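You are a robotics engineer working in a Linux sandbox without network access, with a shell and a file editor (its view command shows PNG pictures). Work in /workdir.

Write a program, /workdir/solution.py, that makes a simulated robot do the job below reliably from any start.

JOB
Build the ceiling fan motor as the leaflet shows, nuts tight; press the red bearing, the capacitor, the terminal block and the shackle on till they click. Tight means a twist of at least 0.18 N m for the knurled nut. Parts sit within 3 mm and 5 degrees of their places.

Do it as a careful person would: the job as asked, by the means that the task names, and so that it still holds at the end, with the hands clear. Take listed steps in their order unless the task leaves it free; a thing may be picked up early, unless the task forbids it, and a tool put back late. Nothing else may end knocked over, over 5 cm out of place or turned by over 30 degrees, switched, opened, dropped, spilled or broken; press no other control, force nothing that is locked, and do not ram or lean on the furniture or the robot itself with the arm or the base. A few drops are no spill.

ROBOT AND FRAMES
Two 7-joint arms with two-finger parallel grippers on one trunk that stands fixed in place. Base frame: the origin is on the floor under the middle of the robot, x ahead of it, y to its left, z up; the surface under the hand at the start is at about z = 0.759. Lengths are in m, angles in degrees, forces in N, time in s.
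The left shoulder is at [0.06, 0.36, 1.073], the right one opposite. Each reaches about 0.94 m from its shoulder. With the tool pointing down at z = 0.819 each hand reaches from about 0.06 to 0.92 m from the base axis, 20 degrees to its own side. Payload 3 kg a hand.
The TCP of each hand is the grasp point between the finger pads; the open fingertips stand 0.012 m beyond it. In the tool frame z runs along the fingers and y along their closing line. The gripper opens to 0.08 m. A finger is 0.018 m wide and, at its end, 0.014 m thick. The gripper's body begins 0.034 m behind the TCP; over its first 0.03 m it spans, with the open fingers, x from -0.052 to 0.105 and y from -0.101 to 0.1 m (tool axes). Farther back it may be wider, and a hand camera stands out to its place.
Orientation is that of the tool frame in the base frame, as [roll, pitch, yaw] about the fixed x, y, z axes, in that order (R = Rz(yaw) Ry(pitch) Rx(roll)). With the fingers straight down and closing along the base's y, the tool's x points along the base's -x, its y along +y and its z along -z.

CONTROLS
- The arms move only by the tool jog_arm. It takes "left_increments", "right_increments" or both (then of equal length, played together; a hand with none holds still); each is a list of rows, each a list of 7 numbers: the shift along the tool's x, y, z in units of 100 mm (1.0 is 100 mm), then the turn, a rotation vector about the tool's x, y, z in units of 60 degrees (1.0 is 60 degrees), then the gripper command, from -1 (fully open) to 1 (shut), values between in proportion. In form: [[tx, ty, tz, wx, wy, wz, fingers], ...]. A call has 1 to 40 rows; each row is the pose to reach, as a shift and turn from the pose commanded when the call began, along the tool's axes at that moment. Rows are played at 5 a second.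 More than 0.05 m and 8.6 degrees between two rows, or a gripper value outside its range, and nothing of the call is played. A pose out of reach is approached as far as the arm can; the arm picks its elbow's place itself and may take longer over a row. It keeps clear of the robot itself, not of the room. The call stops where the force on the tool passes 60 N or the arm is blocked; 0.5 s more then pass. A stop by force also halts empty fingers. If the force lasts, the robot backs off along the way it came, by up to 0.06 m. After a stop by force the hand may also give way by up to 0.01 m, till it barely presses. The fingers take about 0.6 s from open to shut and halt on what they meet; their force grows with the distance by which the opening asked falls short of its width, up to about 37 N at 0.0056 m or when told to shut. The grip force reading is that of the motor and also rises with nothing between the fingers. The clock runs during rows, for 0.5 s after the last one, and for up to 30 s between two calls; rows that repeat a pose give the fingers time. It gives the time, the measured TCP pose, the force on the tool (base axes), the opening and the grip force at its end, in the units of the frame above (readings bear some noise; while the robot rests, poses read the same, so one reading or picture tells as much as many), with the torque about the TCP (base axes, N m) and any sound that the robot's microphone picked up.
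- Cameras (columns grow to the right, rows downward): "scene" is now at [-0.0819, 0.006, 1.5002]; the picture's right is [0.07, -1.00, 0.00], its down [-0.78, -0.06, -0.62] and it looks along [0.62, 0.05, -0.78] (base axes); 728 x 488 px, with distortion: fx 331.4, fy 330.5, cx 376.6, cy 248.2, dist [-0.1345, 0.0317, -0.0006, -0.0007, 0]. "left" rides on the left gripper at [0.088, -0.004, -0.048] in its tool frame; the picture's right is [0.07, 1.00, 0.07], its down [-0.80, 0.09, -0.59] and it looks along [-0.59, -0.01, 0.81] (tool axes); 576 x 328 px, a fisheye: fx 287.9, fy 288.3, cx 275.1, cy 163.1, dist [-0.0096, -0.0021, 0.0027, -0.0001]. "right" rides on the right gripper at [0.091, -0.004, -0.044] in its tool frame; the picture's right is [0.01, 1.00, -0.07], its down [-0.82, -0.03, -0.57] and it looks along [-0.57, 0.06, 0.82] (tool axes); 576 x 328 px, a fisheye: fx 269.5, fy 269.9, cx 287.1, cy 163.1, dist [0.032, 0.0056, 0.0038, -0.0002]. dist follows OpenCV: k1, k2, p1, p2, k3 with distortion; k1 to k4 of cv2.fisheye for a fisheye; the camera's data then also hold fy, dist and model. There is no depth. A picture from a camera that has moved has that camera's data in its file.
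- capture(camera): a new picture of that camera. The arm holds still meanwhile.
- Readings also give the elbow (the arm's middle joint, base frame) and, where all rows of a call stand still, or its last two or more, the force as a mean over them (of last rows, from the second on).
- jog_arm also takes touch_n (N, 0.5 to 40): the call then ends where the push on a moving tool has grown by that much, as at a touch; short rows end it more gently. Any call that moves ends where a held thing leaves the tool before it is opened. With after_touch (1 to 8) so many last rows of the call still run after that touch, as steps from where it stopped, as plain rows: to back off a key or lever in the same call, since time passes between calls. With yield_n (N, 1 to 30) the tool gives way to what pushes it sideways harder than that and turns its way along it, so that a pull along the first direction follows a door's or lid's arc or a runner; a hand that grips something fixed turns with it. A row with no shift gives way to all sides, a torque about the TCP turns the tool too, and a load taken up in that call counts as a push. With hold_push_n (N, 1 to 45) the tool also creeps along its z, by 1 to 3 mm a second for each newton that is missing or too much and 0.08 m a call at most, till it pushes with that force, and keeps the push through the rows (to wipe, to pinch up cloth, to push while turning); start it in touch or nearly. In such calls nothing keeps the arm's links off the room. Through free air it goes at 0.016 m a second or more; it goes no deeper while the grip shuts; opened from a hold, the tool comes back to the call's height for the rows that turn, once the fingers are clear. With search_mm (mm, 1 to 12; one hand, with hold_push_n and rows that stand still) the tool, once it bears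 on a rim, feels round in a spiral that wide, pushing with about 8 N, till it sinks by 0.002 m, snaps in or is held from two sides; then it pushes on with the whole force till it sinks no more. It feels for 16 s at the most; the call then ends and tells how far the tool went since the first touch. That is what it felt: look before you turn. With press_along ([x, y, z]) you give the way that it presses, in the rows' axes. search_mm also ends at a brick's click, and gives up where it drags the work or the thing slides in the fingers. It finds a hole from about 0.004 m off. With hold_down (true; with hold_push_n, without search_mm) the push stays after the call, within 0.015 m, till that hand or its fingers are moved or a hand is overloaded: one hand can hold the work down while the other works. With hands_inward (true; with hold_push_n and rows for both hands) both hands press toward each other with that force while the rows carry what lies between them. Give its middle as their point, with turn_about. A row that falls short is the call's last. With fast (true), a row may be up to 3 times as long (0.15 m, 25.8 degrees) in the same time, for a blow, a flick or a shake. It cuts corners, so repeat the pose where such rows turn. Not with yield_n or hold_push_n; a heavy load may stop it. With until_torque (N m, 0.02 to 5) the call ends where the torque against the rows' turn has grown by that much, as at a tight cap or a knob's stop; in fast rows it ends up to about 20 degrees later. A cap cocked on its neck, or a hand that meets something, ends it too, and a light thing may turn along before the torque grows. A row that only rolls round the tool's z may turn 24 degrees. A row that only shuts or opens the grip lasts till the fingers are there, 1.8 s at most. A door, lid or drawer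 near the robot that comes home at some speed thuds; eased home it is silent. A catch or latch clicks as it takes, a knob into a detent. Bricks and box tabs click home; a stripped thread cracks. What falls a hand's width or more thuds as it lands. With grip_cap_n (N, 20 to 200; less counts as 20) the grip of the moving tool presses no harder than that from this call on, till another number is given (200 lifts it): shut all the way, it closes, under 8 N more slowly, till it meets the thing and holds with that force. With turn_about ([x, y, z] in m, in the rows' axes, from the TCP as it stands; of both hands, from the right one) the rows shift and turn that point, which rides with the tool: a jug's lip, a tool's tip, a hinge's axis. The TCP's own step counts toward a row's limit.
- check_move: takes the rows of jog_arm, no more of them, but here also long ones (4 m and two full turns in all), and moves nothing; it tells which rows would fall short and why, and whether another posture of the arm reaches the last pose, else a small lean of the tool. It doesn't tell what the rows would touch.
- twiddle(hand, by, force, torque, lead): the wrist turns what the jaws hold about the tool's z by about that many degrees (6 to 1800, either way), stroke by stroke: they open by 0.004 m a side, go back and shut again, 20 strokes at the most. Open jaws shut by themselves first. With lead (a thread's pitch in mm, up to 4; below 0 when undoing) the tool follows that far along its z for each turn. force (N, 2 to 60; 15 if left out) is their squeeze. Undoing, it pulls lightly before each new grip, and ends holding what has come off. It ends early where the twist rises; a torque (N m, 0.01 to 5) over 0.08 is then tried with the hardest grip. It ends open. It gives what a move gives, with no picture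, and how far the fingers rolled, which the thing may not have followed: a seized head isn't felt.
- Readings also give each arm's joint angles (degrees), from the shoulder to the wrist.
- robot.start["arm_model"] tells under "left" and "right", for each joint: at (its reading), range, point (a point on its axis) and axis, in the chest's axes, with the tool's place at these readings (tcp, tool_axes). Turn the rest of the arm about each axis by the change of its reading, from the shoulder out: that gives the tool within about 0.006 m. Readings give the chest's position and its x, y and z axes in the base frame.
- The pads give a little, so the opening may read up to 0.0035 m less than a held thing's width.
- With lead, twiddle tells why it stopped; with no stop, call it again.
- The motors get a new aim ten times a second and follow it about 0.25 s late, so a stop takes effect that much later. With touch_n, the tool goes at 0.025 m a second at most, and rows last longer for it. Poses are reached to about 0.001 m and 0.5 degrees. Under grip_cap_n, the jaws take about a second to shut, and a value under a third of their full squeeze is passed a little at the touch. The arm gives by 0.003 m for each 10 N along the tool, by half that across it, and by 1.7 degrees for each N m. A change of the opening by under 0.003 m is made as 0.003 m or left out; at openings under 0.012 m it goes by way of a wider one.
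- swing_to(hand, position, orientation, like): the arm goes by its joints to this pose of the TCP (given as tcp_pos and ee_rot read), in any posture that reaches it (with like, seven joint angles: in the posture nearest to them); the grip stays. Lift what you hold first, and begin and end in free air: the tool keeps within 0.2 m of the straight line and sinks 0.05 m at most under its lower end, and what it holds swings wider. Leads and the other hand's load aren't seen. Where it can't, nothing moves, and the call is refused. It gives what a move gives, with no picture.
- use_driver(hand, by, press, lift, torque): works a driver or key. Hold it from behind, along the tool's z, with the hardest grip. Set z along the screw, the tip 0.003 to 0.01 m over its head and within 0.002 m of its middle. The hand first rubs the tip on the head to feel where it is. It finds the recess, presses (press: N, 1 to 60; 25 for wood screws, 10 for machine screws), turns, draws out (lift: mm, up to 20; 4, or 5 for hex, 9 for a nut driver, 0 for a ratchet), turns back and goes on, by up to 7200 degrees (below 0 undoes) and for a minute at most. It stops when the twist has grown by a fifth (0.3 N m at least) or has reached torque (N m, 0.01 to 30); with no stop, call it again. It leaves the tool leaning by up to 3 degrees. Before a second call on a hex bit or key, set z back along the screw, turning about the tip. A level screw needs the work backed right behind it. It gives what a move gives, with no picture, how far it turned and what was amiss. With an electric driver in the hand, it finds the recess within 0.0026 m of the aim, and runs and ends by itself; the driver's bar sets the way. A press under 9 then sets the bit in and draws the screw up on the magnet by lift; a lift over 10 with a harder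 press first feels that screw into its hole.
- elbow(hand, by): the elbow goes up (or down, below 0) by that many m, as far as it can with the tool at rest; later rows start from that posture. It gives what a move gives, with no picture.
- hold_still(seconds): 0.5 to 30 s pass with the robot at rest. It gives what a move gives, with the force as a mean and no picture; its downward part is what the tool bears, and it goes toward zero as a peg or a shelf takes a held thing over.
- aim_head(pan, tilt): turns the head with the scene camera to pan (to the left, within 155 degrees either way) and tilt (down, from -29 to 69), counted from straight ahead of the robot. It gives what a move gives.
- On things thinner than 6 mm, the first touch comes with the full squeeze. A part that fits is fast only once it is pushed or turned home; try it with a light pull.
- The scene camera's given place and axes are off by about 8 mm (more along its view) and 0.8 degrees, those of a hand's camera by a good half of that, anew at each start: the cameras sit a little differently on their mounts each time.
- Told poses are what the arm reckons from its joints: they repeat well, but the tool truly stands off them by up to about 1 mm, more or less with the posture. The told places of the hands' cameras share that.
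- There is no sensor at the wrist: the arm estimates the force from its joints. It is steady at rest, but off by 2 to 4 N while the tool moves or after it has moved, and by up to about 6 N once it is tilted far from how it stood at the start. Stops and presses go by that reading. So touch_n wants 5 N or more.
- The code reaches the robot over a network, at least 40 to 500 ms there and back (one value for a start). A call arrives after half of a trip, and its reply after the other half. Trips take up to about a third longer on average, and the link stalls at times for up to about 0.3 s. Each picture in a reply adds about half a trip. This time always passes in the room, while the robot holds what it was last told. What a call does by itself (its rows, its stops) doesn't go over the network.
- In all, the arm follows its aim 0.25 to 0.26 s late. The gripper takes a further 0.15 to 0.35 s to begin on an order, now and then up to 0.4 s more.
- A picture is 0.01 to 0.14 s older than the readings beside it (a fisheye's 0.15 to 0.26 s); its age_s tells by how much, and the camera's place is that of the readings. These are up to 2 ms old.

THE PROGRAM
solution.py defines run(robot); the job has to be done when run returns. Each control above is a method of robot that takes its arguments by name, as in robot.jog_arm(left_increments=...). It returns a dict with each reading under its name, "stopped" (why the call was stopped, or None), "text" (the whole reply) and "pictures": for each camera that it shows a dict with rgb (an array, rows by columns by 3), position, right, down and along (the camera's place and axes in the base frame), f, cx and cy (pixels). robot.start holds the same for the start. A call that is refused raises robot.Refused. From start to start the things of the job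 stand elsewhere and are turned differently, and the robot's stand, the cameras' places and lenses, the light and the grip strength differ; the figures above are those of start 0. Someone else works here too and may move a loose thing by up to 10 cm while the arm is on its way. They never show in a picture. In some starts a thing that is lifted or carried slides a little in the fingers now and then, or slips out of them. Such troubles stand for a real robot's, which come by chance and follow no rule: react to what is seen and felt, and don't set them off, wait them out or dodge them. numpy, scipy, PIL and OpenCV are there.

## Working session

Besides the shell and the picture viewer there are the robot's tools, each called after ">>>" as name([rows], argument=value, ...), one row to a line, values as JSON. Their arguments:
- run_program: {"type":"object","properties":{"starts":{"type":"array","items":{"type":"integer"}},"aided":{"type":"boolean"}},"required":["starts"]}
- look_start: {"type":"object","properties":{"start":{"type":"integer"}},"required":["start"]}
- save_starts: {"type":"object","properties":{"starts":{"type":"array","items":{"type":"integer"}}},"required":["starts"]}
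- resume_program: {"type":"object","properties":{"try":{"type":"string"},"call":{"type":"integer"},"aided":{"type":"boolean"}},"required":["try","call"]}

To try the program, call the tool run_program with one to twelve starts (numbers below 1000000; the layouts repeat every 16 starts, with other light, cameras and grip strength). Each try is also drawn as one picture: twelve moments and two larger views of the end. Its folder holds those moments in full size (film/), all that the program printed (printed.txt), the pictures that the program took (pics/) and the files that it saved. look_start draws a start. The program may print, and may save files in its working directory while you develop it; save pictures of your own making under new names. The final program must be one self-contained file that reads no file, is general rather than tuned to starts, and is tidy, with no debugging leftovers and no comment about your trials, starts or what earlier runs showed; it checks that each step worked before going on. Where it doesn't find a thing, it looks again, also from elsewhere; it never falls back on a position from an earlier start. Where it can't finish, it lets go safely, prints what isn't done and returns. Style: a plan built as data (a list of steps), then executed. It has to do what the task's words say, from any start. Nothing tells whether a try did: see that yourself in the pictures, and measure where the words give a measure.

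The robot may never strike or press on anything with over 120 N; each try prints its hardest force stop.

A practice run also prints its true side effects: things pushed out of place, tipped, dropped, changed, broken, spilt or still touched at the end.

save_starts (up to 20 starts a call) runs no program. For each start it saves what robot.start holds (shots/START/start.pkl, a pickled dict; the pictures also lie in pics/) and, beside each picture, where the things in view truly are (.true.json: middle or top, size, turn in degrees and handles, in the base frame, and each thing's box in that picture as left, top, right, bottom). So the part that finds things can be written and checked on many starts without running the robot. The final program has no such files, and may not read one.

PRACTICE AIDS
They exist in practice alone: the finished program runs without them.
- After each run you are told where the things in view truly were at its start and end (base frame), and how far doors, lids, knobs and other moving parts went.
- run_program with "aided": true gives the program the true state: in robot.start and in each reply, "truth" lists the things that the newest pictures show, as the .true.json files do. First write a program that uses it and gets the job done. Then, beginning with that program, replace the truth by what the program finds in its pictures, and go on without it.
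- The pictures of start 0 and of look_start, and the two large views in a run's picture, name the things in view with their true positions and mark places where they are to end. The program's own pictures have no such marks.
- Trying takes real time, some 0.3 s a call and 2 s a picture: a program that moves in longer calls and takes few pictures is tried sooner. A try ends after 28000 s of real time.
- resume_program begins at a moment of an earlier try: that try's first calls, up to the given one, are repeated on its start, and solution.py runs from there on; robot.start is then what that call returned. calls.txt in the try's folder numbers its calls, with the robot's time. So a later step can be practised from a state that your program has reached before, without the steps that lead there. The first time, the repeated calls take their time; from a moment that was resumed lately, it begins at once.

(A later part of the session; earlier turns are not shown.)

```bash
cd /workdir; cat src/e_arm.py src/f_bench.py
```

```text
# ------------------------------------------------------------------------- arms

DOWN = np.diag([-1.0, 1.0, -1.0])  # fingers down, the camera on the robot's side
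WIDEST = 80 * MM
FINGERTIP = 12 * MM  # beyond the TCP
HALF_PAD = 9 * MM
HAND = [box((-18, 18), (-100, 100), (-40, -32.5)), box((-22, 26), (-103, 103), (-110, -40)),
        box((-54, -22), (-19, 19), (-83, -42)), tube(52, -270, -108)]


class Kinematics:
    """Forward and inverse kinematics of one arm, with its elbow kept upright."""
    FOLDED = 0.228  # the wrist stays this far from the plumb line of the shoulder

    def __init__(self, model, chest):
        self.rest = np.array(model["at"])
        self.limits = np.array(model["range"])
        self.points = chest.apply(model["point"])
        self.axes = unit(np.array(model["axis"]) @ chest.rot.T)
        self.tool = chest @ Pose(model["tcp"], Rotation.from_matrix(np.transpose(model["tool_axes"])).as_matrix())
        self.shoulder = self.points[0]

    def forward(self, angles):
        """The tool's pose, and a point and the direction of each joint's axis."""
        moved, points, axes = Pose(), [], []
        for point, axis, change in zip(self.points, self.axes, angles - self.rest):
            points.append(moved.apply(point))
            axes.append(moved.rot @ axis)
            rot = turn(axis, change)
            moved = moved @ Pose(point - rot @ point, rot)
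        return moved @ self.tool, np.array(points), np.array(axes)

    def sweep(self, first, last):
        """The tool's poses on the way from one set of joint angles to another."""
        count = int(np.abs((last - first) * (4, 4, 4, 4, 2, 2, 1)).max() / 4) + 3
        return [self.forward(angles)[0] for angles in np.linspace(first, last, count)]

    def guess(self, goal):
        """Joint angles with the arm toward a pose and the tool turned as in it."""
        sense = np.sign(self.axes[0, 2])  # the two arms mirror each other
        angles = np.array([sense * heading(goal.pos - 0.2 * goal.axis - self.shoulder), 0, 0, 125, 0, 55, 0])
        axes = self.forward(angles)[2]
        angles[4] = turn_vector(turn_onto(axes[5], unit(np.cross(sense * axes[4], goal.axis)))) @ axes[4]
        angles[5] = angle_between(sense * axes[4], goal.axis)
        tool, _, axes = self.forward(angles)
        angles[6] = turn_vector(goal.rot @ tool.rot.T) @ axes[6]
        return angles

    def solve(self, goal, margin=10):
        """Joint angles for a tool pose, or None where it cannot be reached with ease."""
        angles, free = self.guess(goal), [0, 1, 3, 4, 5, 6]
        for _ in range(30):
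            tool, points, axes = self.forward(angles)
            error = np.r_[goal.pos - tool.pos, 0.2 * cv2.Rodrigues(goal.rot @ tool.rot.T)[0].ravel()]
            if np.linalg.norm(error) < 0.3 * MM:
                angles[6] = self.limits[6].mean() + wrap(angles[6] - self.limits[6].mean())
                room = np.delete(np.minimum(angles - self.limits[:, 0], self.limits[:, 1] - angles), 3)
                unfolded = np.linalg.norm((points[4] - self.shoulder)[:2]) - self.FOLDED
                easy = min(*room, angles[3] - 40, angles[5] - 5, unfolded / MM + 8) > margin
                return angles if easy else None
            jacobian = np.c_[np.cross(axes, tool.pos - points), 0.2 * axes][free].T
            step = np.degrees(np.linalg.solve(jacobian.T @ jacobian + 1e-5 * np.eye(6), jacobian.T @ error))
            angles[free] += step * min(1, 20 / np.abs(step).max())
        return None


class Arm:
    """One arm with its gripper and hand camera."""

    def __init__(self, robot, side):
        start = robot.start
        self.robot, self.side, self.rows_name = robot, side, f"{side}_increments"
        self.inward = 1 if side == "right" else -1
        chest = Pose(start["chest position"], np.transpose(start["chest axes"]))
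        self.kinematics = Kinematics(start["arm_model"][side], chest)
        self.mount_error, self.tints, self.heard = Pose(), [], ""
        self._read(start)
        self.aim, self.opening = self.pose, WIDEST
        self.told_mount = self.pose.inverse() @ self.look().told
        camera = box((-14, 14), (-14, 14), (-31, -3)).moved(self.told_mount)
        self.body = np.vstack([solid.surface(6 * MM) for solid in (*HAND, camera)])

    def _read(self, reply):
        def reading(name):
            return np.array(reply[f"{self.side}_{name}"], float)

        self.pose = Pose(reading("tcp_pos"), Rotation.from_euler("xyz", reading("ee_rot"), degrees=True).as_matrix())
        self.force, self.torque = reading("force"), reading("wrist_torque")
        self.gap, self.angles, self.elbow = float(reading("finger_gap")), reading("joint angles"), reading("elbow")
        self.stopped = reply["stopped"]
        self.heard += " ".join(line for line in reply["text"].splitlines() if "heard" in line)
        self.reply = reply  # DEV
        log_reply(self)  # DEV

    @property
    def mount(self):
        """The camera's pose in the tool frame."""
        return self.told_mount @ self.mount_error

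    def outline(self, gap):
        """Points all over the hand at an opening, in the tool frame."""
        return np.vstack([finger_points(gap), self.body])

    def strain(self, tool):
        """A cost that grows as a tool pose departs from the arm's easiest."""
        out = tool.pos - self.kinematics.shoulder
        easiest = Pose(rot=turn(Z, heading(out) + 20 * self.inward) @ DOWN)
        return (tool.offset(easiest)[1] / 70) ** 2 + 40 * max(0.0, np.linalg.norm(out[:2]) - 0.5)

    def look(self):
        data = self.robot.capture(camera=self.side)["pictures"][self.side]
        picture = Picture(data, self.mount_error, self.pose, self.gap)
        if self.gap > 0.9 * WIDEST or not self.tints:
            self.tints.append(picture.finger_tint)
        picture.white = np.median(self.tints, axis=0)
        log_picture(self, picture, data)  # DEV
        return picture

    def _rows(self, poses, openings):
        """As many of the poses as one call takes, as its rows."""
        rows = []
        for pose, opening in zip(poses[:40], openings):
            step = self.aim.inverse() @ pose
            swing = turn_vector(step.rot)
            if np.linalg.norm(swing) > 170:
                break
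            rows.append(np.r_[step.pos * 10, swing / 60, np.clip(1 - 2 * opening / WIDEST, -1, 1)].round(3).tolist())
        return rows

    def can_follow(self, poses):
        rows = self._rows(poses[::-1][::len(poses) // 20 + 1][::-1], itertools.repeat(self.opening))
        reply = self.robot.check_move(**{self.rows_name: rows})
        if "short" in reply["text"]: log("check_move", reply["text"])  # DEV
        return "short" not in reply["text"]

    def follow(self, poses, openings=None, **options):
        """Plays poses as rows, each with its opening if these are given; tells whether all were played."""
        openings = openings or [self.opening] * len(poses)
        while poses:
            rows = self._rows(poses, openings)
            self._read(self.robot.jog_arm(**{self.rows_name: rows}, **options))
            last, self.opening = np.array(rows[-1]), openings[len(rows) - 1]
            poses, openings = poses[len(rows):], openings[len(rows):]
            self.aim = self.aim @ Pose(last[:3] / 10, turn(last[3:6], 60))
            if self.stopped or not self.aim.near(self.pose, 22 * MM, 4):
                self.aim = self.pose.shifted(-0.3 * MM * self.force[2] * Z * (self.force[2] > 5))
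                return False
        return True

    def move(self, goal, stride=40 * MM, **options):
        """Goes straight to a pose."""
        return self.follow(line(self.aim, goal, stride) + [goal], **options)

    def settle(self, goal, within=0.35 * MM):
        """Goes to a pose in free air; since the arm ends a little differently each time, until it is that close."""
        self.move(goal, 10 * MM)
        for side in spokes(7)[3 * np.arange(7) % 7]:
            miss = self.pose.pos - goal.pos
            if np.linalg.norm(miss * (1, 1, 0.4)) < within:
                break
            self.aim = self.aim.shifted(0.5 * miss)
            self.follow([goal.shifted(1.5 * MM * side)] * 2 + [goal])

    def grip(self, opening):
        self.opening = opening
        self.follow([self.aim] * 2)

    def swing(self, goal, angles):
        """Goes to a pose by the joints, into the posture of those angles; tells whether it could."""
        euler = Rotation.from_matrix(goal.rot).as_euler("xyz", degrees=True)
        try:
            self._read(self.robot.swing_to(hand=self.side, position=goal.pos.tolist(),
                                           orientation=euler.tolist(), like=angles.tolist()))
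        except self.robot.Refused:
            log("NOTE", "swing refused", sys.exc_info()[1])  # DEV
            return False
        self.aim = self.pose
        if np.abs(self.angles - angles)[[1, 3, 4, 5, 6]].max() > 8 or not self.pose.near(goal, 2 * MM, 1): log("NOTE", "swing off", (self.angles - angles) * MM, self.pose.offset(goal))  # DEV
        if self.stopped:
            raise Trouble(f"the {self.side} arm was stopped ({self.stopped})")
        return True


@lru_cache(maxsize=64)
def finger_points(gap):
    return np.vstack([solid.surface(3 * MM) for solid in finger_solids(gap)])


def line(start, goal, stride, swing=7.5):
    """Evenly spaced poses from just after start to goal."""
    shift, spin = goal.pos - start.pos, turn_vector(goal.rot @ start.rot.T)
    count = int(max(1, np.ceil(np.linalg.norm(shift) / stride), np.ceil(np.linalg.norm(spin) / swing)))
    return [start.shifted(shift * k / count).turned(turn(spin, k / count)) for k in range(1, count + 1)]


def paced(path, stride):
    """Rows along a chain of poses, about a stride apart, that begin and end gently."""
    fine = [pose for a, b in zip(path, path[1:]) for pose in line(a, b, stride / 8, 1.0)]
    rows = [path[0]]
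    for k, (pose, following) in enumerate(zip(fine, fine[1:])):
        share = min(1.0, 0.3 + min(k, len(fine) - k) / 20)
        if not rows[-1].near(following, share * stride, share * 8):
            rows.append(pose)
    return rows[1:] + [path[-1]] * 2


# ------------------------------------------------------------------------- the bench

# The bench and what is fixed to it: x range, y range and top, in millimetres of the bench frame.
TABLE, BOARD, RAISED = -51, -42, -34
FURNITURE = {
    "right board": ((-125, 210), (-465, -120), BOARD),
    "left board": ((-130, 125), (115, 460), BOARD),
    "stand": ((-100, 100), (-100, 100), BOARD),
    "machine bed": ((135, 600), (-35, 700), 0),
    "spare stator": ((150, 600), (-35, 130), 25),
    "winding head": ((230, 600), (200, 450), 220),
    "machine": ((340, 600), (-110, 700), 250),
    "leaflet": ((280, 600), (-540, -110), 220),
}
WALL = -601
BENCH_TOP = ((-166, 270), (-600, 600))

# The parts to be fitted, the easiest to tell apart first.
KIT = [COVER, ROTOR, CARRIER, STATOR, BLUE_BEARING, RED_BEARING, BLOCK, CAPACITOR, *4 * [NUT], COLLAR, SHACKLE,
       SPACER, *4 * [WASHER]]


@dataclass(eq=False)
class Part:
    """A thing on the bench. Its pose is None while it is lost or in a hand.

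    seat: once it is fitted, where it belongs in the housing's frame.
    """
    shape: Shape
    pose: Pose = None
    seat: Pose = None
    last_seen: np.ndarray = None

    @property
    def middle(self):
        return self.pose.apply(self.shape.middle)

    def lose(self, where):
        self.pose, self.last_seen = None, where


class Relief:
    """The heights of the bench and of some parts on it, on a millimetre grid."""
    CORNER, SIZE = np.array([-500, -800]), np.array([1100, 1600])

    def __init__(self, frame, parts, floor=TABLE):
        self.frame = frame
        self.heights = np.full(self.SIZE, floor, np.float32)
        self.taken = np.zeros(self.SIZE, np.uint8)
        for xs, ys, top in FURNITURE.values():
            self.heights[slice(*xs - self.CORNER[0]), slice(*ys - self.CORNER[1])] = max(top, floor)
        for part in parts:
            cells, z = self.cells(part.pose.apply(part.shape.fine_skin))
            np.maximum.at(self.heights.ravel(), cells, np.float32(z))
            self.taken.flat[cells] = part.shape in (HOUSING, *KIT)
        self._grown = {}

    def cells(self, points):
        """Flat grid indices and heights of base-frame points."""
        local = self.frame.local(points) / MM
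        index = np.clip(np.rint(local[..., :2]).astype(int) - self.CORNER, 0, self.SIZE - 1)
        return index[..., 0] * self.SIZE[1] + index[..., 1], local[..., 2]

    def depth(self, points, margin=1):
        """How far each point lies under the tallest thing within margin millimetres of it."""
        if margin not in self._grown:
            ticks = np.arange(-margin, margin + 1)
            self._grown[margin] = cv2.dilate(self.heights, np.uint8(np.hypot(ticks, ticks[:, None]) < margin + 0.5))
        cells, z = self.cells(points)
        return (self._grown[margin].ravel()[cells] - z) * MM

    def covered(self, points):
        """Which points lie over a part."""
        taken = cv2.morphologyEx(self.taken, cv2.MORPH_CLOSE, cv2.getStructuringElement(cv2.MORPH_ELLIPSE, (17, 17)))
        return taken.ravel()[self.cells(points)[0]] > 0

    def vacant(self, points):
        """Which points lie over the bare bench, clear of every part."""
        return ~self.covered(points) & (self.heights.ravel()[self.cells(points)[0]] < RAISED + 2)


@lru_cache(maxsize=2)
def joined(seated):
    """One shape for several shapes at their seats, and another for those of their solids that are off the axis."""
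    solids = [solid.moved(seat) for shape, seat in seated for solid in shape.solids]
    return Shape("motor", solids), Shape("studs", [s for s in solids if np.linalg.norm(s.pose.pos[:2]) > 50 * MM])


class Bench:
    """What is known of the bench and of the things on it."""

    def __init__(self, frame):
        self.frame = frame
        self.housing = Part(HOUSING, frame, seat=Pose())
        self.parts = [self.housing] + [Part(shape) for shape in KIT]
        self.floors = frame.pos[2] + np.array([TABLE, BOARD, RAISED]) * MM

    def known(self, without=None):
        return [part for part in self.parts if part.pose and part is not without]

    def lost(self, without=None):
        return [part for part in self.parts if not part.pose and part is not without]

    def fitted(self, shape=None):
        return [part for part in self.parts if part.seat and shape in (None, part.shape)]

    def relief(self, without=None):
        return Relief(self.frame, self.known(without))

    def airspace(self, without=None):
        """The relief, raised everywhere to the height of the tallest lost part."""
        floor = max([TABLE] + [BOARD + part.shape.height / MM for part in self.lost(without)])
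        return Relief(self.frame, self.known(without), floor)

    def wall_gap(self, points):
        return self.frame.local(points)[..., 1].min(-1) - WALL * MM

    def blockers(self, point, without=None):
        """The solids of the parts round a point."""
        near = [p for p in self.known(without) if np.linalg.norm(p.middle - point) < p.shape.radius + 70 * MM]
        return [solid.moved(part.pose) for part in near for solid in part.shape.body]

    def has_room(self, shape, pose):
        """Whether a part could be there: over the bench, and not inside another part."""
        middle, skin = pose.apply(shape.middle), pose.apply(thinned(shape.skin, 200))
        inside = np.any([solid.distance(skin) < -0.7 * MM for solid in self.blockers(middle)], axis=0)
        over = all(low < value < high for value, (low, high) in zip(self.frame.local(middle) / MM, BENCH_TOP))
        twin = any(part.shape is shape and np.linalg.norm(part.middle - middle) < 8 * MM for part in self.known())
        return over and not twin and inside.mean() < 0.04

    def search(self, pictures, on_parts=False):
        """Looks in some pictures for the lost parts, on the bare bench or on top of other parts."""
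        (x0, x1), (y0, y1) = BENCH_TOP
        cells = self.frame.apply(grid(np.arange(x0, x1, 2), np.arange(y0, y1, 2), [BOARD - 2])[:, :, 0] * MM)
        for shape in dict.fromkeys(part.shape for part in self.lost()):
            lost, relief = [part for part in self.lost() if part.shape is shape], self.relief()
            region = Relief.covered if on_parts else Relief.vacant
            if on_parts:
                cells[..., 2] += relief.depth(cells, 3)
            spots = likely_spots(shape, pictures, cells, len(lost) + 4 + 4 * on_parts, region(relief, cells))
            finds = [recognise(shape, spot, pictures, spot[2] + np.array([-8, -4, 0, 4]) * MM if on_parts else self.floors,
                               self.blockers(spot)) for spot in spots]
            FINDS[shape.name] = finds  # DEV
            for score, pose in sorted(finds, key=lambda find: -find[0]):
                fits_in = self.has_room(shape, pose) and region(relief, pose.apply(shape.middle))
                if lost and score > shape.least and fits_in:
                    lost.pop().pose = pose
                    relief = self.relief()
                    log("found", shape.name, pose.apply(shape.middle), "tilt", pose.tilt, [round(float(f[0]), 2) for f in finds])  # DEV

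    def add_props(self):
        """Notes the sticks and the stand under the parts that still lie on theirs."""
        for part in self.known():
            raised = part.shape is STATOR or part.pose.pos[2] > self.floors[1:].mean()
            if part.shape in PROPS and raised and part.pose.tilt < 10:
                self.parts.append(Part(PROPS[part.shape], Pose(part.pose.pos, self.frame.rot)))

    def take_stock(self, pictures):
        """Counts those loose parts as lost whose places the pictures show to be empty."""
        ticks = np.arange(-4, 5) * MM
        for part in self.known():
            if part.seat or part.shape not in KIT:
                continue
            skin, blockers = part.pose.apply(thinned(part.shape.skin, 60)), self.blockers(part.middle, part)
            witnesses = [p for p in pictures
                         if np.linalg.norm(p.pose.pos - part.middle) < 0.3 and p.sees(skin, blockers).mean() > 0.85]
            scores = [match(part.shape, part.pose, [p], lattice(ticks, ticks, [0]), blockers).max() for p in witnesses]
            if scores and max(scores) < 0.6 * part.shape.least:
                log("missing", part.shape.name, scores)  # DEV
                part.lose(part.middle)

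    def track_motor(self, pictures, guide=HOUSING, reach=0):
        """Follows the housing, which stands loose, and then the fitted part that guides the next one.

        reach: how much farther than usual to look for it, in millimetres.
        """
        rigid = [part for part in self.fitted() if part.shape.radius > 60 * MM or part.shape in (WASHER, NUT)]
        (motor, studs), before = joined(tuple((part.shape, part.seat) for part in rigid)), self.housing.pose
        hiding = [solid.moved(part.pose) for part in self.known() for solid in part.shape.body
                  if part not in rigid and np.linalg.norm(part.middle - before.pos) < 0.13]
        wide, near = np.arange(-reach, reach + 1, 24) * MM, np.arange(-12, 13) * MM
        score, pose = best_match(motor, [before.shifted(shift) for shift in lattice(wide, wide, [0])], pictures,
                                 lattice(near, near, [0]), hiding)
        if score < HOUSING.least:
            log("motor not seen", score)  # DEV
            return False
        pose = fit(motor, pose, pictures, SLIDE[:2], COARSE, hiding)
        yaws, bulk = np.arange(-6, 6.1, 0.5), [*hiding, *(s.moved(pose) for s in motor.body if s not in studs.solids)]
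        scores = [match(studs, pose.turned(turn(Z, yaw)), pictures, blockers=bulk)[0] - 0.01 * abs(yaw) for yaw in yaws]
        change = fit(motor, pose.turned(turn(Z, yaws[np.argmax(scores)])), pictures, SLIDE, FINE, hiding) @ before.inverse()
        for part in self.fitted():
            part.pose = change @ part.pose
        log("motor", score, max(scores), self.housing.pose.pos, self.housing.pose.yaw)  # DEV
        self.track_carrier(pictures)
        for part in self.fitted(guide) if guide not in (HOUSING, CARRIER) else ():
            before = part.pose  # DEV
            part.pose = fit(guide, part.pose, pictures, SLIDE, FINE, self.blockers(part.middle, part))
            log("  guide", guide.name, part.pose.pos - before.pos, part.pose.yaw - before.yaw)  # DEV
        return True

    def track_carrier(self, pictures):
        """Follows the carrier, which swings and rocks on the shaft, with the parts on it."""
        riders = [part for part in self.fitted() if part.shape in (CARRIER, BLOCK, CAPACITOR)]
        if not riders:
            return
        loaded, hub = joined(tuple((part.shape, part.seat) for part in riders))[0], riders[0].seat.apply(CARRIER.middle)
        hiding = [solid.moved(part.pose) for part in self.fitted() if part not in riders for solid in part.shape.body]

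        def swung(pose, yaws, leans):
            return [(pose @ Pose().turned(turn(Z, yaw) @ turn(X, lean), about=hub))
                    .shifted(COLLAR.radius * np.radians(abs(lean)) * Z) for yaw in yaws for lean in leans]

        ticks = np.arange(-2, 3) * MM
        pose = best_match(loaded, swung(self.housing.pose, range(-180, 180, 5), [0]), pictures, lattice([0], [0], ticks))[1]
        yaws = pose.yaw - self.housing.pose.yaw + np.arange(-5, 6)
        score, pose = best_match(loaded, swung(self.housing.pose, yaws, (-3, -1.5, 0, 1.5, 3)), pictures,
                                 lattice(ticks, ticks, ticks) / 2, hiding)
        pose = fit(loaded, pose, pictures, SLIDE, FINE, hiding)
        for part in riders:
            part.pose = pose @ part.seat
        log("  carrier", score, pose.apply(hub) - self.housing.pose.apply(hub), "yaw", pose.yaw - self.housing.pose.yaw, "lean", pose.rot[2, 1] * 57.3, truth(CARRIER, riders[0].pose))  # DEV

    def free_spot(self, part):
        """A point on a board with much room round it, not far from a part."""
        relief = self.relief(without=part)
        room = cv2.distanceTransform(np.uint8(relief.heights == BOARD), cv2.DIST_L2, 3)[::5, ::5] * MM
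        spots = self.frame.apply((grid(*map(np.arange, room.shape), [0])[:, :, 0] * 5 + (*Relief.CORNER, BOARD)) * MM)
        merit = (np.minimum(room, part.shape.radius + 50 * MM) - 0.05 * np.linalg.norm(spots - part.middle, axis=2)
                 - 0.2 * np.abs(spots[..., 0] - 0.5) - (room < part.shape.radius / 2))
        return spots.reshape(-1, 3)[merit.argmax()]
```

```bash
cd /workdir; cat src/g_grasp.py src/h_shop.py
```

```text
# ------------------------------------------------------------------------- grasps

@dataclass
class Grasp:
    """A way to hold a part: the tool's pose in the part's frame, and the width between the pads.

    grounded: whether the fingertips have to be set down on what the part lies on.
    """
    tool: Pose
    width: float
    cost: float
    grounded: bool = False


def pinches(width, low, pitches, best=0, rolls=(0,), yaws=(0,), depth=9, off_axis=0.0, cost=0):
    """Grasps across a part's axis, in millimetres. The pads reach down to low and past the axis by depth."""
    grasps = []
    for yaw, pitch, roll in itertools.product(yaws, pitches, rolls):
        rot = turn(Z, yaw) @ turn(X, roll) @ turn(Y, pitch) @ DOWN
        pinch = np.array([0, off_axis, low + depth * abs(rot[2, 2])]) * MM + HALF_PAD * abs(rot[2, 0]) * Z
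        tool = Pose(pinch - rot[:, 2] * (FINGERTIP - depth * MM), rot)
        grasps.append(Grasp(tool, width * MM, cost + 0.15 * abs(pitch - best) + 1.5 * abs(roll), grounded=0 < low < 1))
    return grasps


SLIGHT, STEEP = (0, 15, -15, 30, -30), (0, 15, -15, 30, -30, 45, -45, 60, -60, 75, -75, 90, -90)
GRASPS = {
    RED_BEARING: pinches(35, 4.5, STEEP[:7], depth=4),
    ROTOR: pinches(11.5, 1.5, SLIGHT[:3], yaws=(0, 180), off_axis=70.25),
    STATOR: pinches(14, 95, SLIGHT),
    SPACER: pinches(23, 2.5, STEEP[:7]),
    BLUE_BEARING: pinches(35, 2, STEEP[:7]),
    COVER: pinches(46, 21.5, (*SLIGHT, 45), best=45, yaws=range(0, 90, 15)),
    WASHER: (pinches(18, -6.3, (0,), depth=7.3) + pinches(18, -4.5, (0,), rolls=(4, -4), depth=5.5)
             + pinches(18, -3, SLIGHT[:3], rolls=(0, 4, -4, 8, -8), depth=4, cost=10)
             + pinches(18, 0.8, (0,), depth=1, cost=40)),
    NUT: pinches(25, 10.5, STEEP, depth=7),
    COLLAR: pinches(32, 4, STEEP[:7], depth=7),
    CARRIER: pinches(26.6, 7, SLIGHT, yaws=(0, 180), depth=7) + pinches(26.6, 12, SLIGHT, yaws=(90, 270), depth=5, cost=8),
    BLOCK: pinches(31.4, 7.5, STEEP, depth=5) + pinches(17.6, 7.5, STEEP, yaws=(90,), depth=5, cost=2),
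    CAPACITOR: pinches(27, 15, SLIGHT[:3], depth=9) + pinches(27, 26, STEEP, depth=6, cost=3),
    SHACKLE: pinches(29, 33, STEEP, yaws=(90,), depth=5) + pinches(25, 33, STEEP, depth=5, cost=4),
}

# Clearance round the hand in millimetres, the room beside each pad, and the cost of working that close.
CLOSENESS = ((6, 8.5 * MM, 0), (3, 5.5 * MM, 5), (1, 3.5 * MM, 20))


def makeshift_grasps(bench, part):
    """Ways to pinch a part however it lies, with the fingertips as low as its surroundings let them go."""
    cleared, grasps = bench.relief(without=part), []
    skin = part.pose.apply(thinned(part.shape.fine_skin, 2000))
    lengthwise = heading(part.pose.rot[:, 0 if abs(part.pose.rot[2, 0]) < 0.3 and part.shape.period else 2])
    for yaw, pitch, aside in itertools.product(range(0, 360, 15), SLIGHT, (0, -5, 5)):
        rot = turn(Z, lengthwise + yaw) @ turn(Y, pitch) @ DOWN
        across = (skin - part.middle) @ rot[:, 1]
        width = round(np.ptp(across), 3)
        tool = Pose(part.middle + rot @ (aside * MM, (across.min() + across.max()) / 2, -4 * MM), rot)
        fingers = np.vstack([finger_points(width), finger_points(width + 12 * MM)])
        lack = max(0.0, cleared.depth(tool.apply(fingers)).max() + 0.5 * MM)
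        tool = tool.shifted(lack * Z)
        between = tool.local(skin)
        between = between[(np.abs(between[:, 0]) < HALF_PAD) & (np.abs(between[:, 2] - 3 * MM) < HALF_PAD)]
        ends = [between[side * between[:, 1] > 0.47 * width] for side in (-1, 1)]
        if width < WIDEST - 18 * MM and all(map(len, ends)):
            skew = angle_between(ends[1].mean(0) - ends[0].mean(0), Y)
            cost = 0.5 * skew + 0.1 * abs(pitch) + 0.5 * abs(aside) + lack / MM
            grasps += [Grasp(part.pose.inverse() @ tool, width, cost, grounded=lack > 4 * MM)] * int(skew < 15)
    return grasps


@dataclass
class Transfer:
    """How a part gets to a goal.

    spin: the part's end pose in the goal's frame.
    rise: how far above the goal the hand has to let go.
    """
    arm: Arm
    grasp: Grasp
    opening: float
    goal: Pose
    spin: Pose
    rise: float


def within_reach(bench, arm, tool):
    """Whether the arm gets there on its own side of the robot, with its elbow clear of the wall."""
    angles = arm.kinematics.solve(tool) if tool.pos[1] * arm.inward < 0.27 else None
    if angles is None:
        return False
    shoulder, _, _, elbow, wrist, *_ = (bench.wall_gap(point[None]) for point in arm.kinematics.forward(angles)[1])
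    return elbow > min(0.13, shoulder - 0.02) and wrist > 0.09


def plan_transfer(bench, arms, part, goals, drop, shunned, makeshift=False, half_turn=False):
    """The easiest way to take a part and let it go at most drop above one of the goals, or None.

    shunned: tool poses at which taking it has not worked.
    makeshift: whether any pinch will do, since the part only has to be moved out of a tight spot.
    half_turn: whether the part has to end the other way round.
    """
    grasps, spins = (makeshift_grasps(bench, part), [Pose()]) if makeshift else (GRASPS[part.shape], part.shape.spins)
    crowded, cleared = bench.relief(), bench.relief(without=part)

    def for_taking(arm, grasp, tool):
        if tool.axis[2] < -0.3 and cleared.depth(tool.apply(finger_points(grasp.width))).max() < 0:
            for margin, slack, cost in CLOSENESS:
                hand = tool.apply(arm.outline(grasp.width + 2 * slack))
                if crowded.depth(hand, margin).max() < 0 and bench.wall_gap(hand) > 2 * margin * MM:
                    repeats = sum(tool.near(other, 30 * MM, 25) for other in shunned)
                    yield cost + arm.strain(tool) + 0.03 * (180 - tool.tilt) + 6 * repeats, grasp.width + 2 * slack
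                    return

    def for_leaving(arm, grasp, tool):
        hand = tool.apply(arm.outline(grasp.width + 7 * MM))
        for margin, _, cost in CLOSENESS:
            rise = max(0.0, cleared.depth(hand, margin).max())
            if rise <= drop:
                yield cost + arm.strain(tool) + 2 * rise / drop, rise
                return

    options = []
    for arm, grasp in itertools.product(arms, grasps):
        grips = [(spin, spin @ grasp.tool) for spin in spins]
        takes = [(*take, spin, part.pose @ grip) for spin, grip in grips for take in for_taking(arm, grasp, part.pose @ grip)]
        leaves = [(*leave, goal, spin, goal @ grip) for goal in goals if takes for spin, grip in grips
                  for leave in for_leaving(arm, grasp, goal @ grip)]
        for (take_cost, opening, first, start), (leave_cost, rise, goal, second, end) in itertools.product(takes, leaves):
            twist = abs(start.offset(end)[1] - 180 * half_turn) * (1 if half_turn or part.shape is STATOR else 0.02)
            cost = grasp.cost + take_cost + leave_cost + twist
            options.append((cost, start, end, arm, grasp, opening, goal, first, second, rise))
    reaches = lru_cache(maxsize=None)(within_reach)
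    for cost, start, end, arm, grasp, opening, goal, first, second, rise in sorted(options, key=lambda option: option[0]):
        if reaches(bench, arm, start) and reaches(bench, arm, end) and reaches(bench, arm, end.shifted(0.1 * Z)):
            log("plan", part.shape.name, arm.side, "cost", cost, "pitch", 180 - grasp.tool.tilt, "open", opening / MM, "yaws", start.yaw - 180, end.yaw - 180, "tilts", 180 - start.tilt, 180 - end.tilt, "rise", rise / MM)  # DEV
            return Transfer(arm, replace(grasp, tool=first @ grasp.tool), opening, goal, second @ first.inverse(), rise)
    return None


# ------------------------------------------------------------------------- moving and looking

# Views of the housing for calibrating a camera: yaw toward the other arm, tilt and distance.
CALIBRATION_VIEWS = ((0, 0, 0.30), (0, 30, 0.22), (-55, 0, 0.19), (0, 0, 0.17),
                     (60, 25, 0.21), (110, 0, 0.18), (170, 0, 0.20), (120, 25, 0.26))
# Points of the bench frame to look at for a view of the whole bench, and to wait at.
SURVEY_POINTS = ((-0.06, -0.03), (-0.06, -0.18), (0.1, -0.2), (0.1, -0.35), (-0.06, -0.33), (-0.06, -0.48), (0.1, -0.5),
                 (-0.06, 0.5), (0.04, 0.43), (-0.06, 0.36), (-0.06, 0.22), (0.05, 0.22), (0.05, 0.1), (-0.06, 0.08))
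PARKING = {"right": (0.1, -0.38, 0.2), "left": (0.06, 0.46, 0.2)}


class Workshop:
    """The two arms at the bench. One arm works at a time while the other waits aside."""

    def __init__(self, robot):
        self.robot = robot
        self.arms = [Arm(robot, "right"), Arm(robot, "left")]
        self.bench = Bench(Pose((0.5, 0.0, 0.81)))  # straight ahead, until the housing has been seen
        self.working = None
        self.motor_seen_by = None

    def arm_for(self, point):
        return self.arms[int(self.bench.frame.local(point)[1] > 0.02)]

    def engage(self, arm):
        """Makes an arm the working one, and parks the other."""
        if self.working not in (None, arm):
            self.park(self.working)
        self.working = arm

    def park(self, arm):
        self.travel(arm, Pose(self.bench.frame.apply(PARKING[arm.side]), DOWN))

    def travel(self, arm, goal, opening=WIDEST, hold=None):
        """Moves a hand to a pose anywhere over the bench: briskly if it is empty, else low and gently."""
        self.engage(arm)
        airspace = self.bench.airspace(without=hold and hold.part)
        if hold:
            arm.aim = arm.pose
            points = np.vstack([arm.outline(hold.grasp.width), hold.pose.apply(hold.part.shape.skin)])
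        else:
            points = np.vstack([arm.body, *map(finger_points, np.linspace(arm.gap, opening, 3).round(3))])
            lack = airspace.depth(arm.pose.apply(points), 4).max() + 4 * MM
            if lack > 0:
                arm.move(arm.aim.shifted(lack * Z), 15 * MM)
            arm.opening = opening
        for way in (self.glide, self.swing) if hold else (self.swing, self.glide):
            path = way(arm, goal, points, airspace)
            if path:
                if not arm.follow(paced(path, 22 * MM if hold else 45 * MM)):
                    raise Trouble(f"the {arm.side} arm did not get through ({arm.stopped})")
                return
        raise Trouble(f"there is no way for the {arm.side} arm")

    def glide(self, arm, goal, points, airspace):
        """A path to goal that carries the points just over everything in the way, or None."""
        first, last = (arm.kinematics.solve(pose, margin=-10) for pose in (arm.aim, goal))
        if last is None:
            return None
        path = [arm.aim, *arm.kinematics.sweep(arm.angles if first is None else first, last)[1:-1], goal]
        for k, pose in enumerate(path):
            wanted = min(4 * k, 4 * (len(path) - 1 - k), 20) * MM
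            path[k] = pose.shifted(max(0.0, wanted - self.bench.wall_gap(pose.apply(points))) * self.bench.frame.rot[:, 1])
        heights = np.array([pose.pos[2] + airspace.depth(pose.apply(points), 12).max() + 12 * MM for pose in path])
        heights = np.maximum(heights, min(arm.aim.pos[2], goal.pos[2]))
        heights[[0, -1]] = np.maximum(heights[[0, -1]], (arm.aim.pos[2], goal.pos[2]))
        heights = grey_dilation(heights, structure=-10 * MM * np.maximum(np.abs(np.arange(-25, 26)) - 1, 0), mode="nearest")
        heights = np.minimum(np.maximum.accumulate(heights), np.maximum.accumulate(heights[::-1])[::-1])
        path = [arm.aim, *(pose.at_height(z) for pose, z in zip(path, heights)), goal]
        return path if arm.can_follow(path[1:]) else None

    def swing(self, arm, goal, points, airspace):
        """Rises as far as needed and swings over goal by the joints; gives the path from there, or None."""
        over = goal
        for _ in range(4):
            angles = arm.kinematics.solve(over, margin=0)
            if angles is None:
                break
            sweep = arm.kinematics.sweep(arm.angles, angles)
            swept = np.array([pose.apply(points) for pose in sweep])
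            if self.bench.wall_gap(swept).min() < 15 * MM:
                break
            lacks = airspace.depth(swept, 12).max(1) + 14 * MM
            if lacks.max() < 0:
                return arm.swing(over, angles) and [arm.aim, goal]
            lower_end = min(arm.aim.pos[2], over.pos[2])
            height = max(max(pose.pos[2], lower_end) + lack for pose, lack in zip(sweep, lacks) if lack >= 0) + 8 * MM
            over = goal.at_height(max(over.pos[2], height))
            if arm.aim.pos[2] < height and not arm.follow(paced([arm.aim, arm.aim.at_height(height)], 35 * MM)):
                break
        return None

    def view_pose(self, arm, point, yaw, tilt, distance):
        """The tool's pose at which its camera looks straight at a point."""
        rot = self.bench.frame.rot @ turn(Z, yaw) @ turn(Y, tilt) @ DOWN
        return Pose(point - rot @ arm.mount.apply(distance * Z), rot)

    def views(self, arm, point, distance, count=2, subject=None):
        """Pictures of a point from different sides, from which nothing stands before it."""
        bench, pictures, choices = self.bench, [], []
        airspace, others = bench.airspace(), bench.relief(without=subject)
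        for yaw, tilt, extra in itertools.product(range(-180, 180, 20), (-15, 0, 15, 30), (0, 0.03, 0.07, 0.12)):
            tool = self.view_pose(arm, point, yaw, tilt, distance + extra)
            hand, sight = tool.apply(arm.outline(WIDEST)), np.linspace(point, (tool @ arm.mount).pos, 60)[6:]
            if airspace.depth(hand, 12).max() < -15 * MM and bench.wall_gap(hand) > 25 * MM:
                hidden = others.depth(sight, 6).max() > 0
                choices.append((arm.strain(tool) + 150 * extra + 8 * hidden + 0.03 * abs(tilt - 15 * (count == 1))
                                + 3 * (tilt < 0), tool))

        def sameness(tool):
            return sum(max(0.0, 38 - angle_between((tool @ arm.mount).axis, p.pose.axis)) for p in pictures)

        while len(pictures) < count:
            choices.sort(key=lambda choice: choice[0] + 0.01 * choice[1].offset(arm.aim)[1] + sameness(choice[1]))
            tool = next((tool for _, tool in choices if within_reach(bench, arm, tool)), None)
            if tool is None:
                raise Trouble("there is no free view")
            self.travel(arm, tool)
            pictures.append(arm.look())
        return pictures

    def find_housing(self, pictures, floors):
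        """The housing's pose in some pictures, or None."""
        cells = grid(np.arange(0.25, 0.8, 3 * MM), np.arange(-0.3, 0.3, 3 * MM), [np.mean(floors)])[:, :, 0]
        finds = [recognise(HOUSING, spot, pictures, floors) for spot in likely_spots(HOUSING, pictures, cells, 2)]
        score, pose = max(finds, key=lambda find: find[0], default=(0, None))
        log("housing", score)  # DEV
        if score < HOUSING.least:
            return None
        pose = steady(HOUSING, pose, pictures)
        return Pose(pose.pos, turn(Z, wrap(pose.yaw, 90)))

    def get_bearings(self):
        """Finds the housing, which sets the bench frame, and calibrates both cameras over it."""
        right, left = self.arms
        self.park(right)
        for aside in (0.0, 0.12, -0.12):
            self.travel(left, self.view_pose(left, self.bench.frame.pos + aside * Y, 0, 10, 0.3))
            frame = self.find_housing([left.look()], self.bench.frame.pos[2] + np.array([-40, -30, -20]) * MM)
            if frame:
                frame = Pose(frame.pos)
                break
        for arm in (left, right):
            if not frame:
                raise Trouble("the lower housing is not to be seen")
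            self.bench, pictures = Bench(frame), []
            for yaw, tilt, distance in CALIBRATION_VIEWS:
                tool = self.view_pose(arm, frame.pos, yaw * arm.inward, tilt, distance)
                if within_reach(self.bench, arm, tool):
                    self.travel(arm, tool)
                    pictures.append(arm.look())
            arm.mount_error = find_mount_error(pictures)
            for picture in pictures:
                picture.pose = picture.told @ arm.mount_error
            frame = self.find_housing(pictures, frame.pos[2] + np.arange(-46, -13, 4) * MM)
        if not frame:
            raise Trouble("the lower housing is not to be seen")
        self.bench = Bench(frame)

    def survey(self):
        """Pictures of the whole bench."""
        points = self.bench.frame.apply([(*point, BOARD * MM) for point in SURVEY_POINTS])
        return [self.views(self.arm_for(point), point, 0.26, count=1)[0] for point in points]

    def seek(self, part):
        """Looks for a lost part: where it was last, all over the bench, then on top of other parts."""
        pictures = []
        if part.last_seen is not None:
            below = np.array([*part.last_seen[:2], self.bench.floors[2]])
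            pictures = self.views(self.arm_for(below), below, 0.24, count=3)
            self.bench.take_stock(pictures)
            self.bench.search(pictures)
        if not part.pose:
            pictures += self.survey()
            self.bench.take_stock(pictures)
            self.bench.search(pictures)
        if not part.pose:
            self.bench.search(pictures, on_parts=True)
        if not part.pose:
            raise Trouble(f"the {part.shape.name} is not to be seen")

    def examine(self, part):
        """Gets the exact pose of a loose part from close pictures, and gives these."""
        for _ in range(3):
            if not part.pose:
                self.seek(part)
            shape, blockers = part.shape, self.bench.blockers(part.middle, part)
            pictures = self.views(self.arm_for(part.middle), part.middle, 0.12 + 0.8 * shape.radius, subject=part)
            score, pose = reconsider(shape, part.pose, pictures, self.bench.floors, blockers)
            log("examine", shape.name, score, pose.apply(shape.middle), "tilt", pose.tilt, "yaw", pose.yaw, "change", pose.apply(shape.middle) - part.middle)  # DEV
            if not shape.period:
                pose = pose @ Pose(rot=turn(Z, heading(self.bench.frame.rot[:, 0] @ pose.rot)))
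            if score > shape.least:
                part.pose = pose
                self.bench.take_stock(pictures)
            else:
                part.lose(part.middle)
            self.bench.search(pictures)
            if part.pose is pose:
                return pictures
        raise Trouble(f"the {part.shape.name} is not where it seemed to be")

    def watch_motor(self, arm, point, guide=HOUSING):
        """Follows the motor in close pictures of a point of its frame; steps back to find it if it has been moved."""
        bench = self.bench
        if not bench.track_motor(self.views(arm, bench.housing.pose.apply(point), 0.16), guide):
            bench.track_motor(self.views(arm, bench.housing.pose.pos, 0.28), reach=120)
            if not bench.track_motor(self.views(arm, bench.housing.pose.apply(point), 0.2), guide):
                raise Trouble("the motor is not to be seen")
        self.motor_seen_by = arm
```

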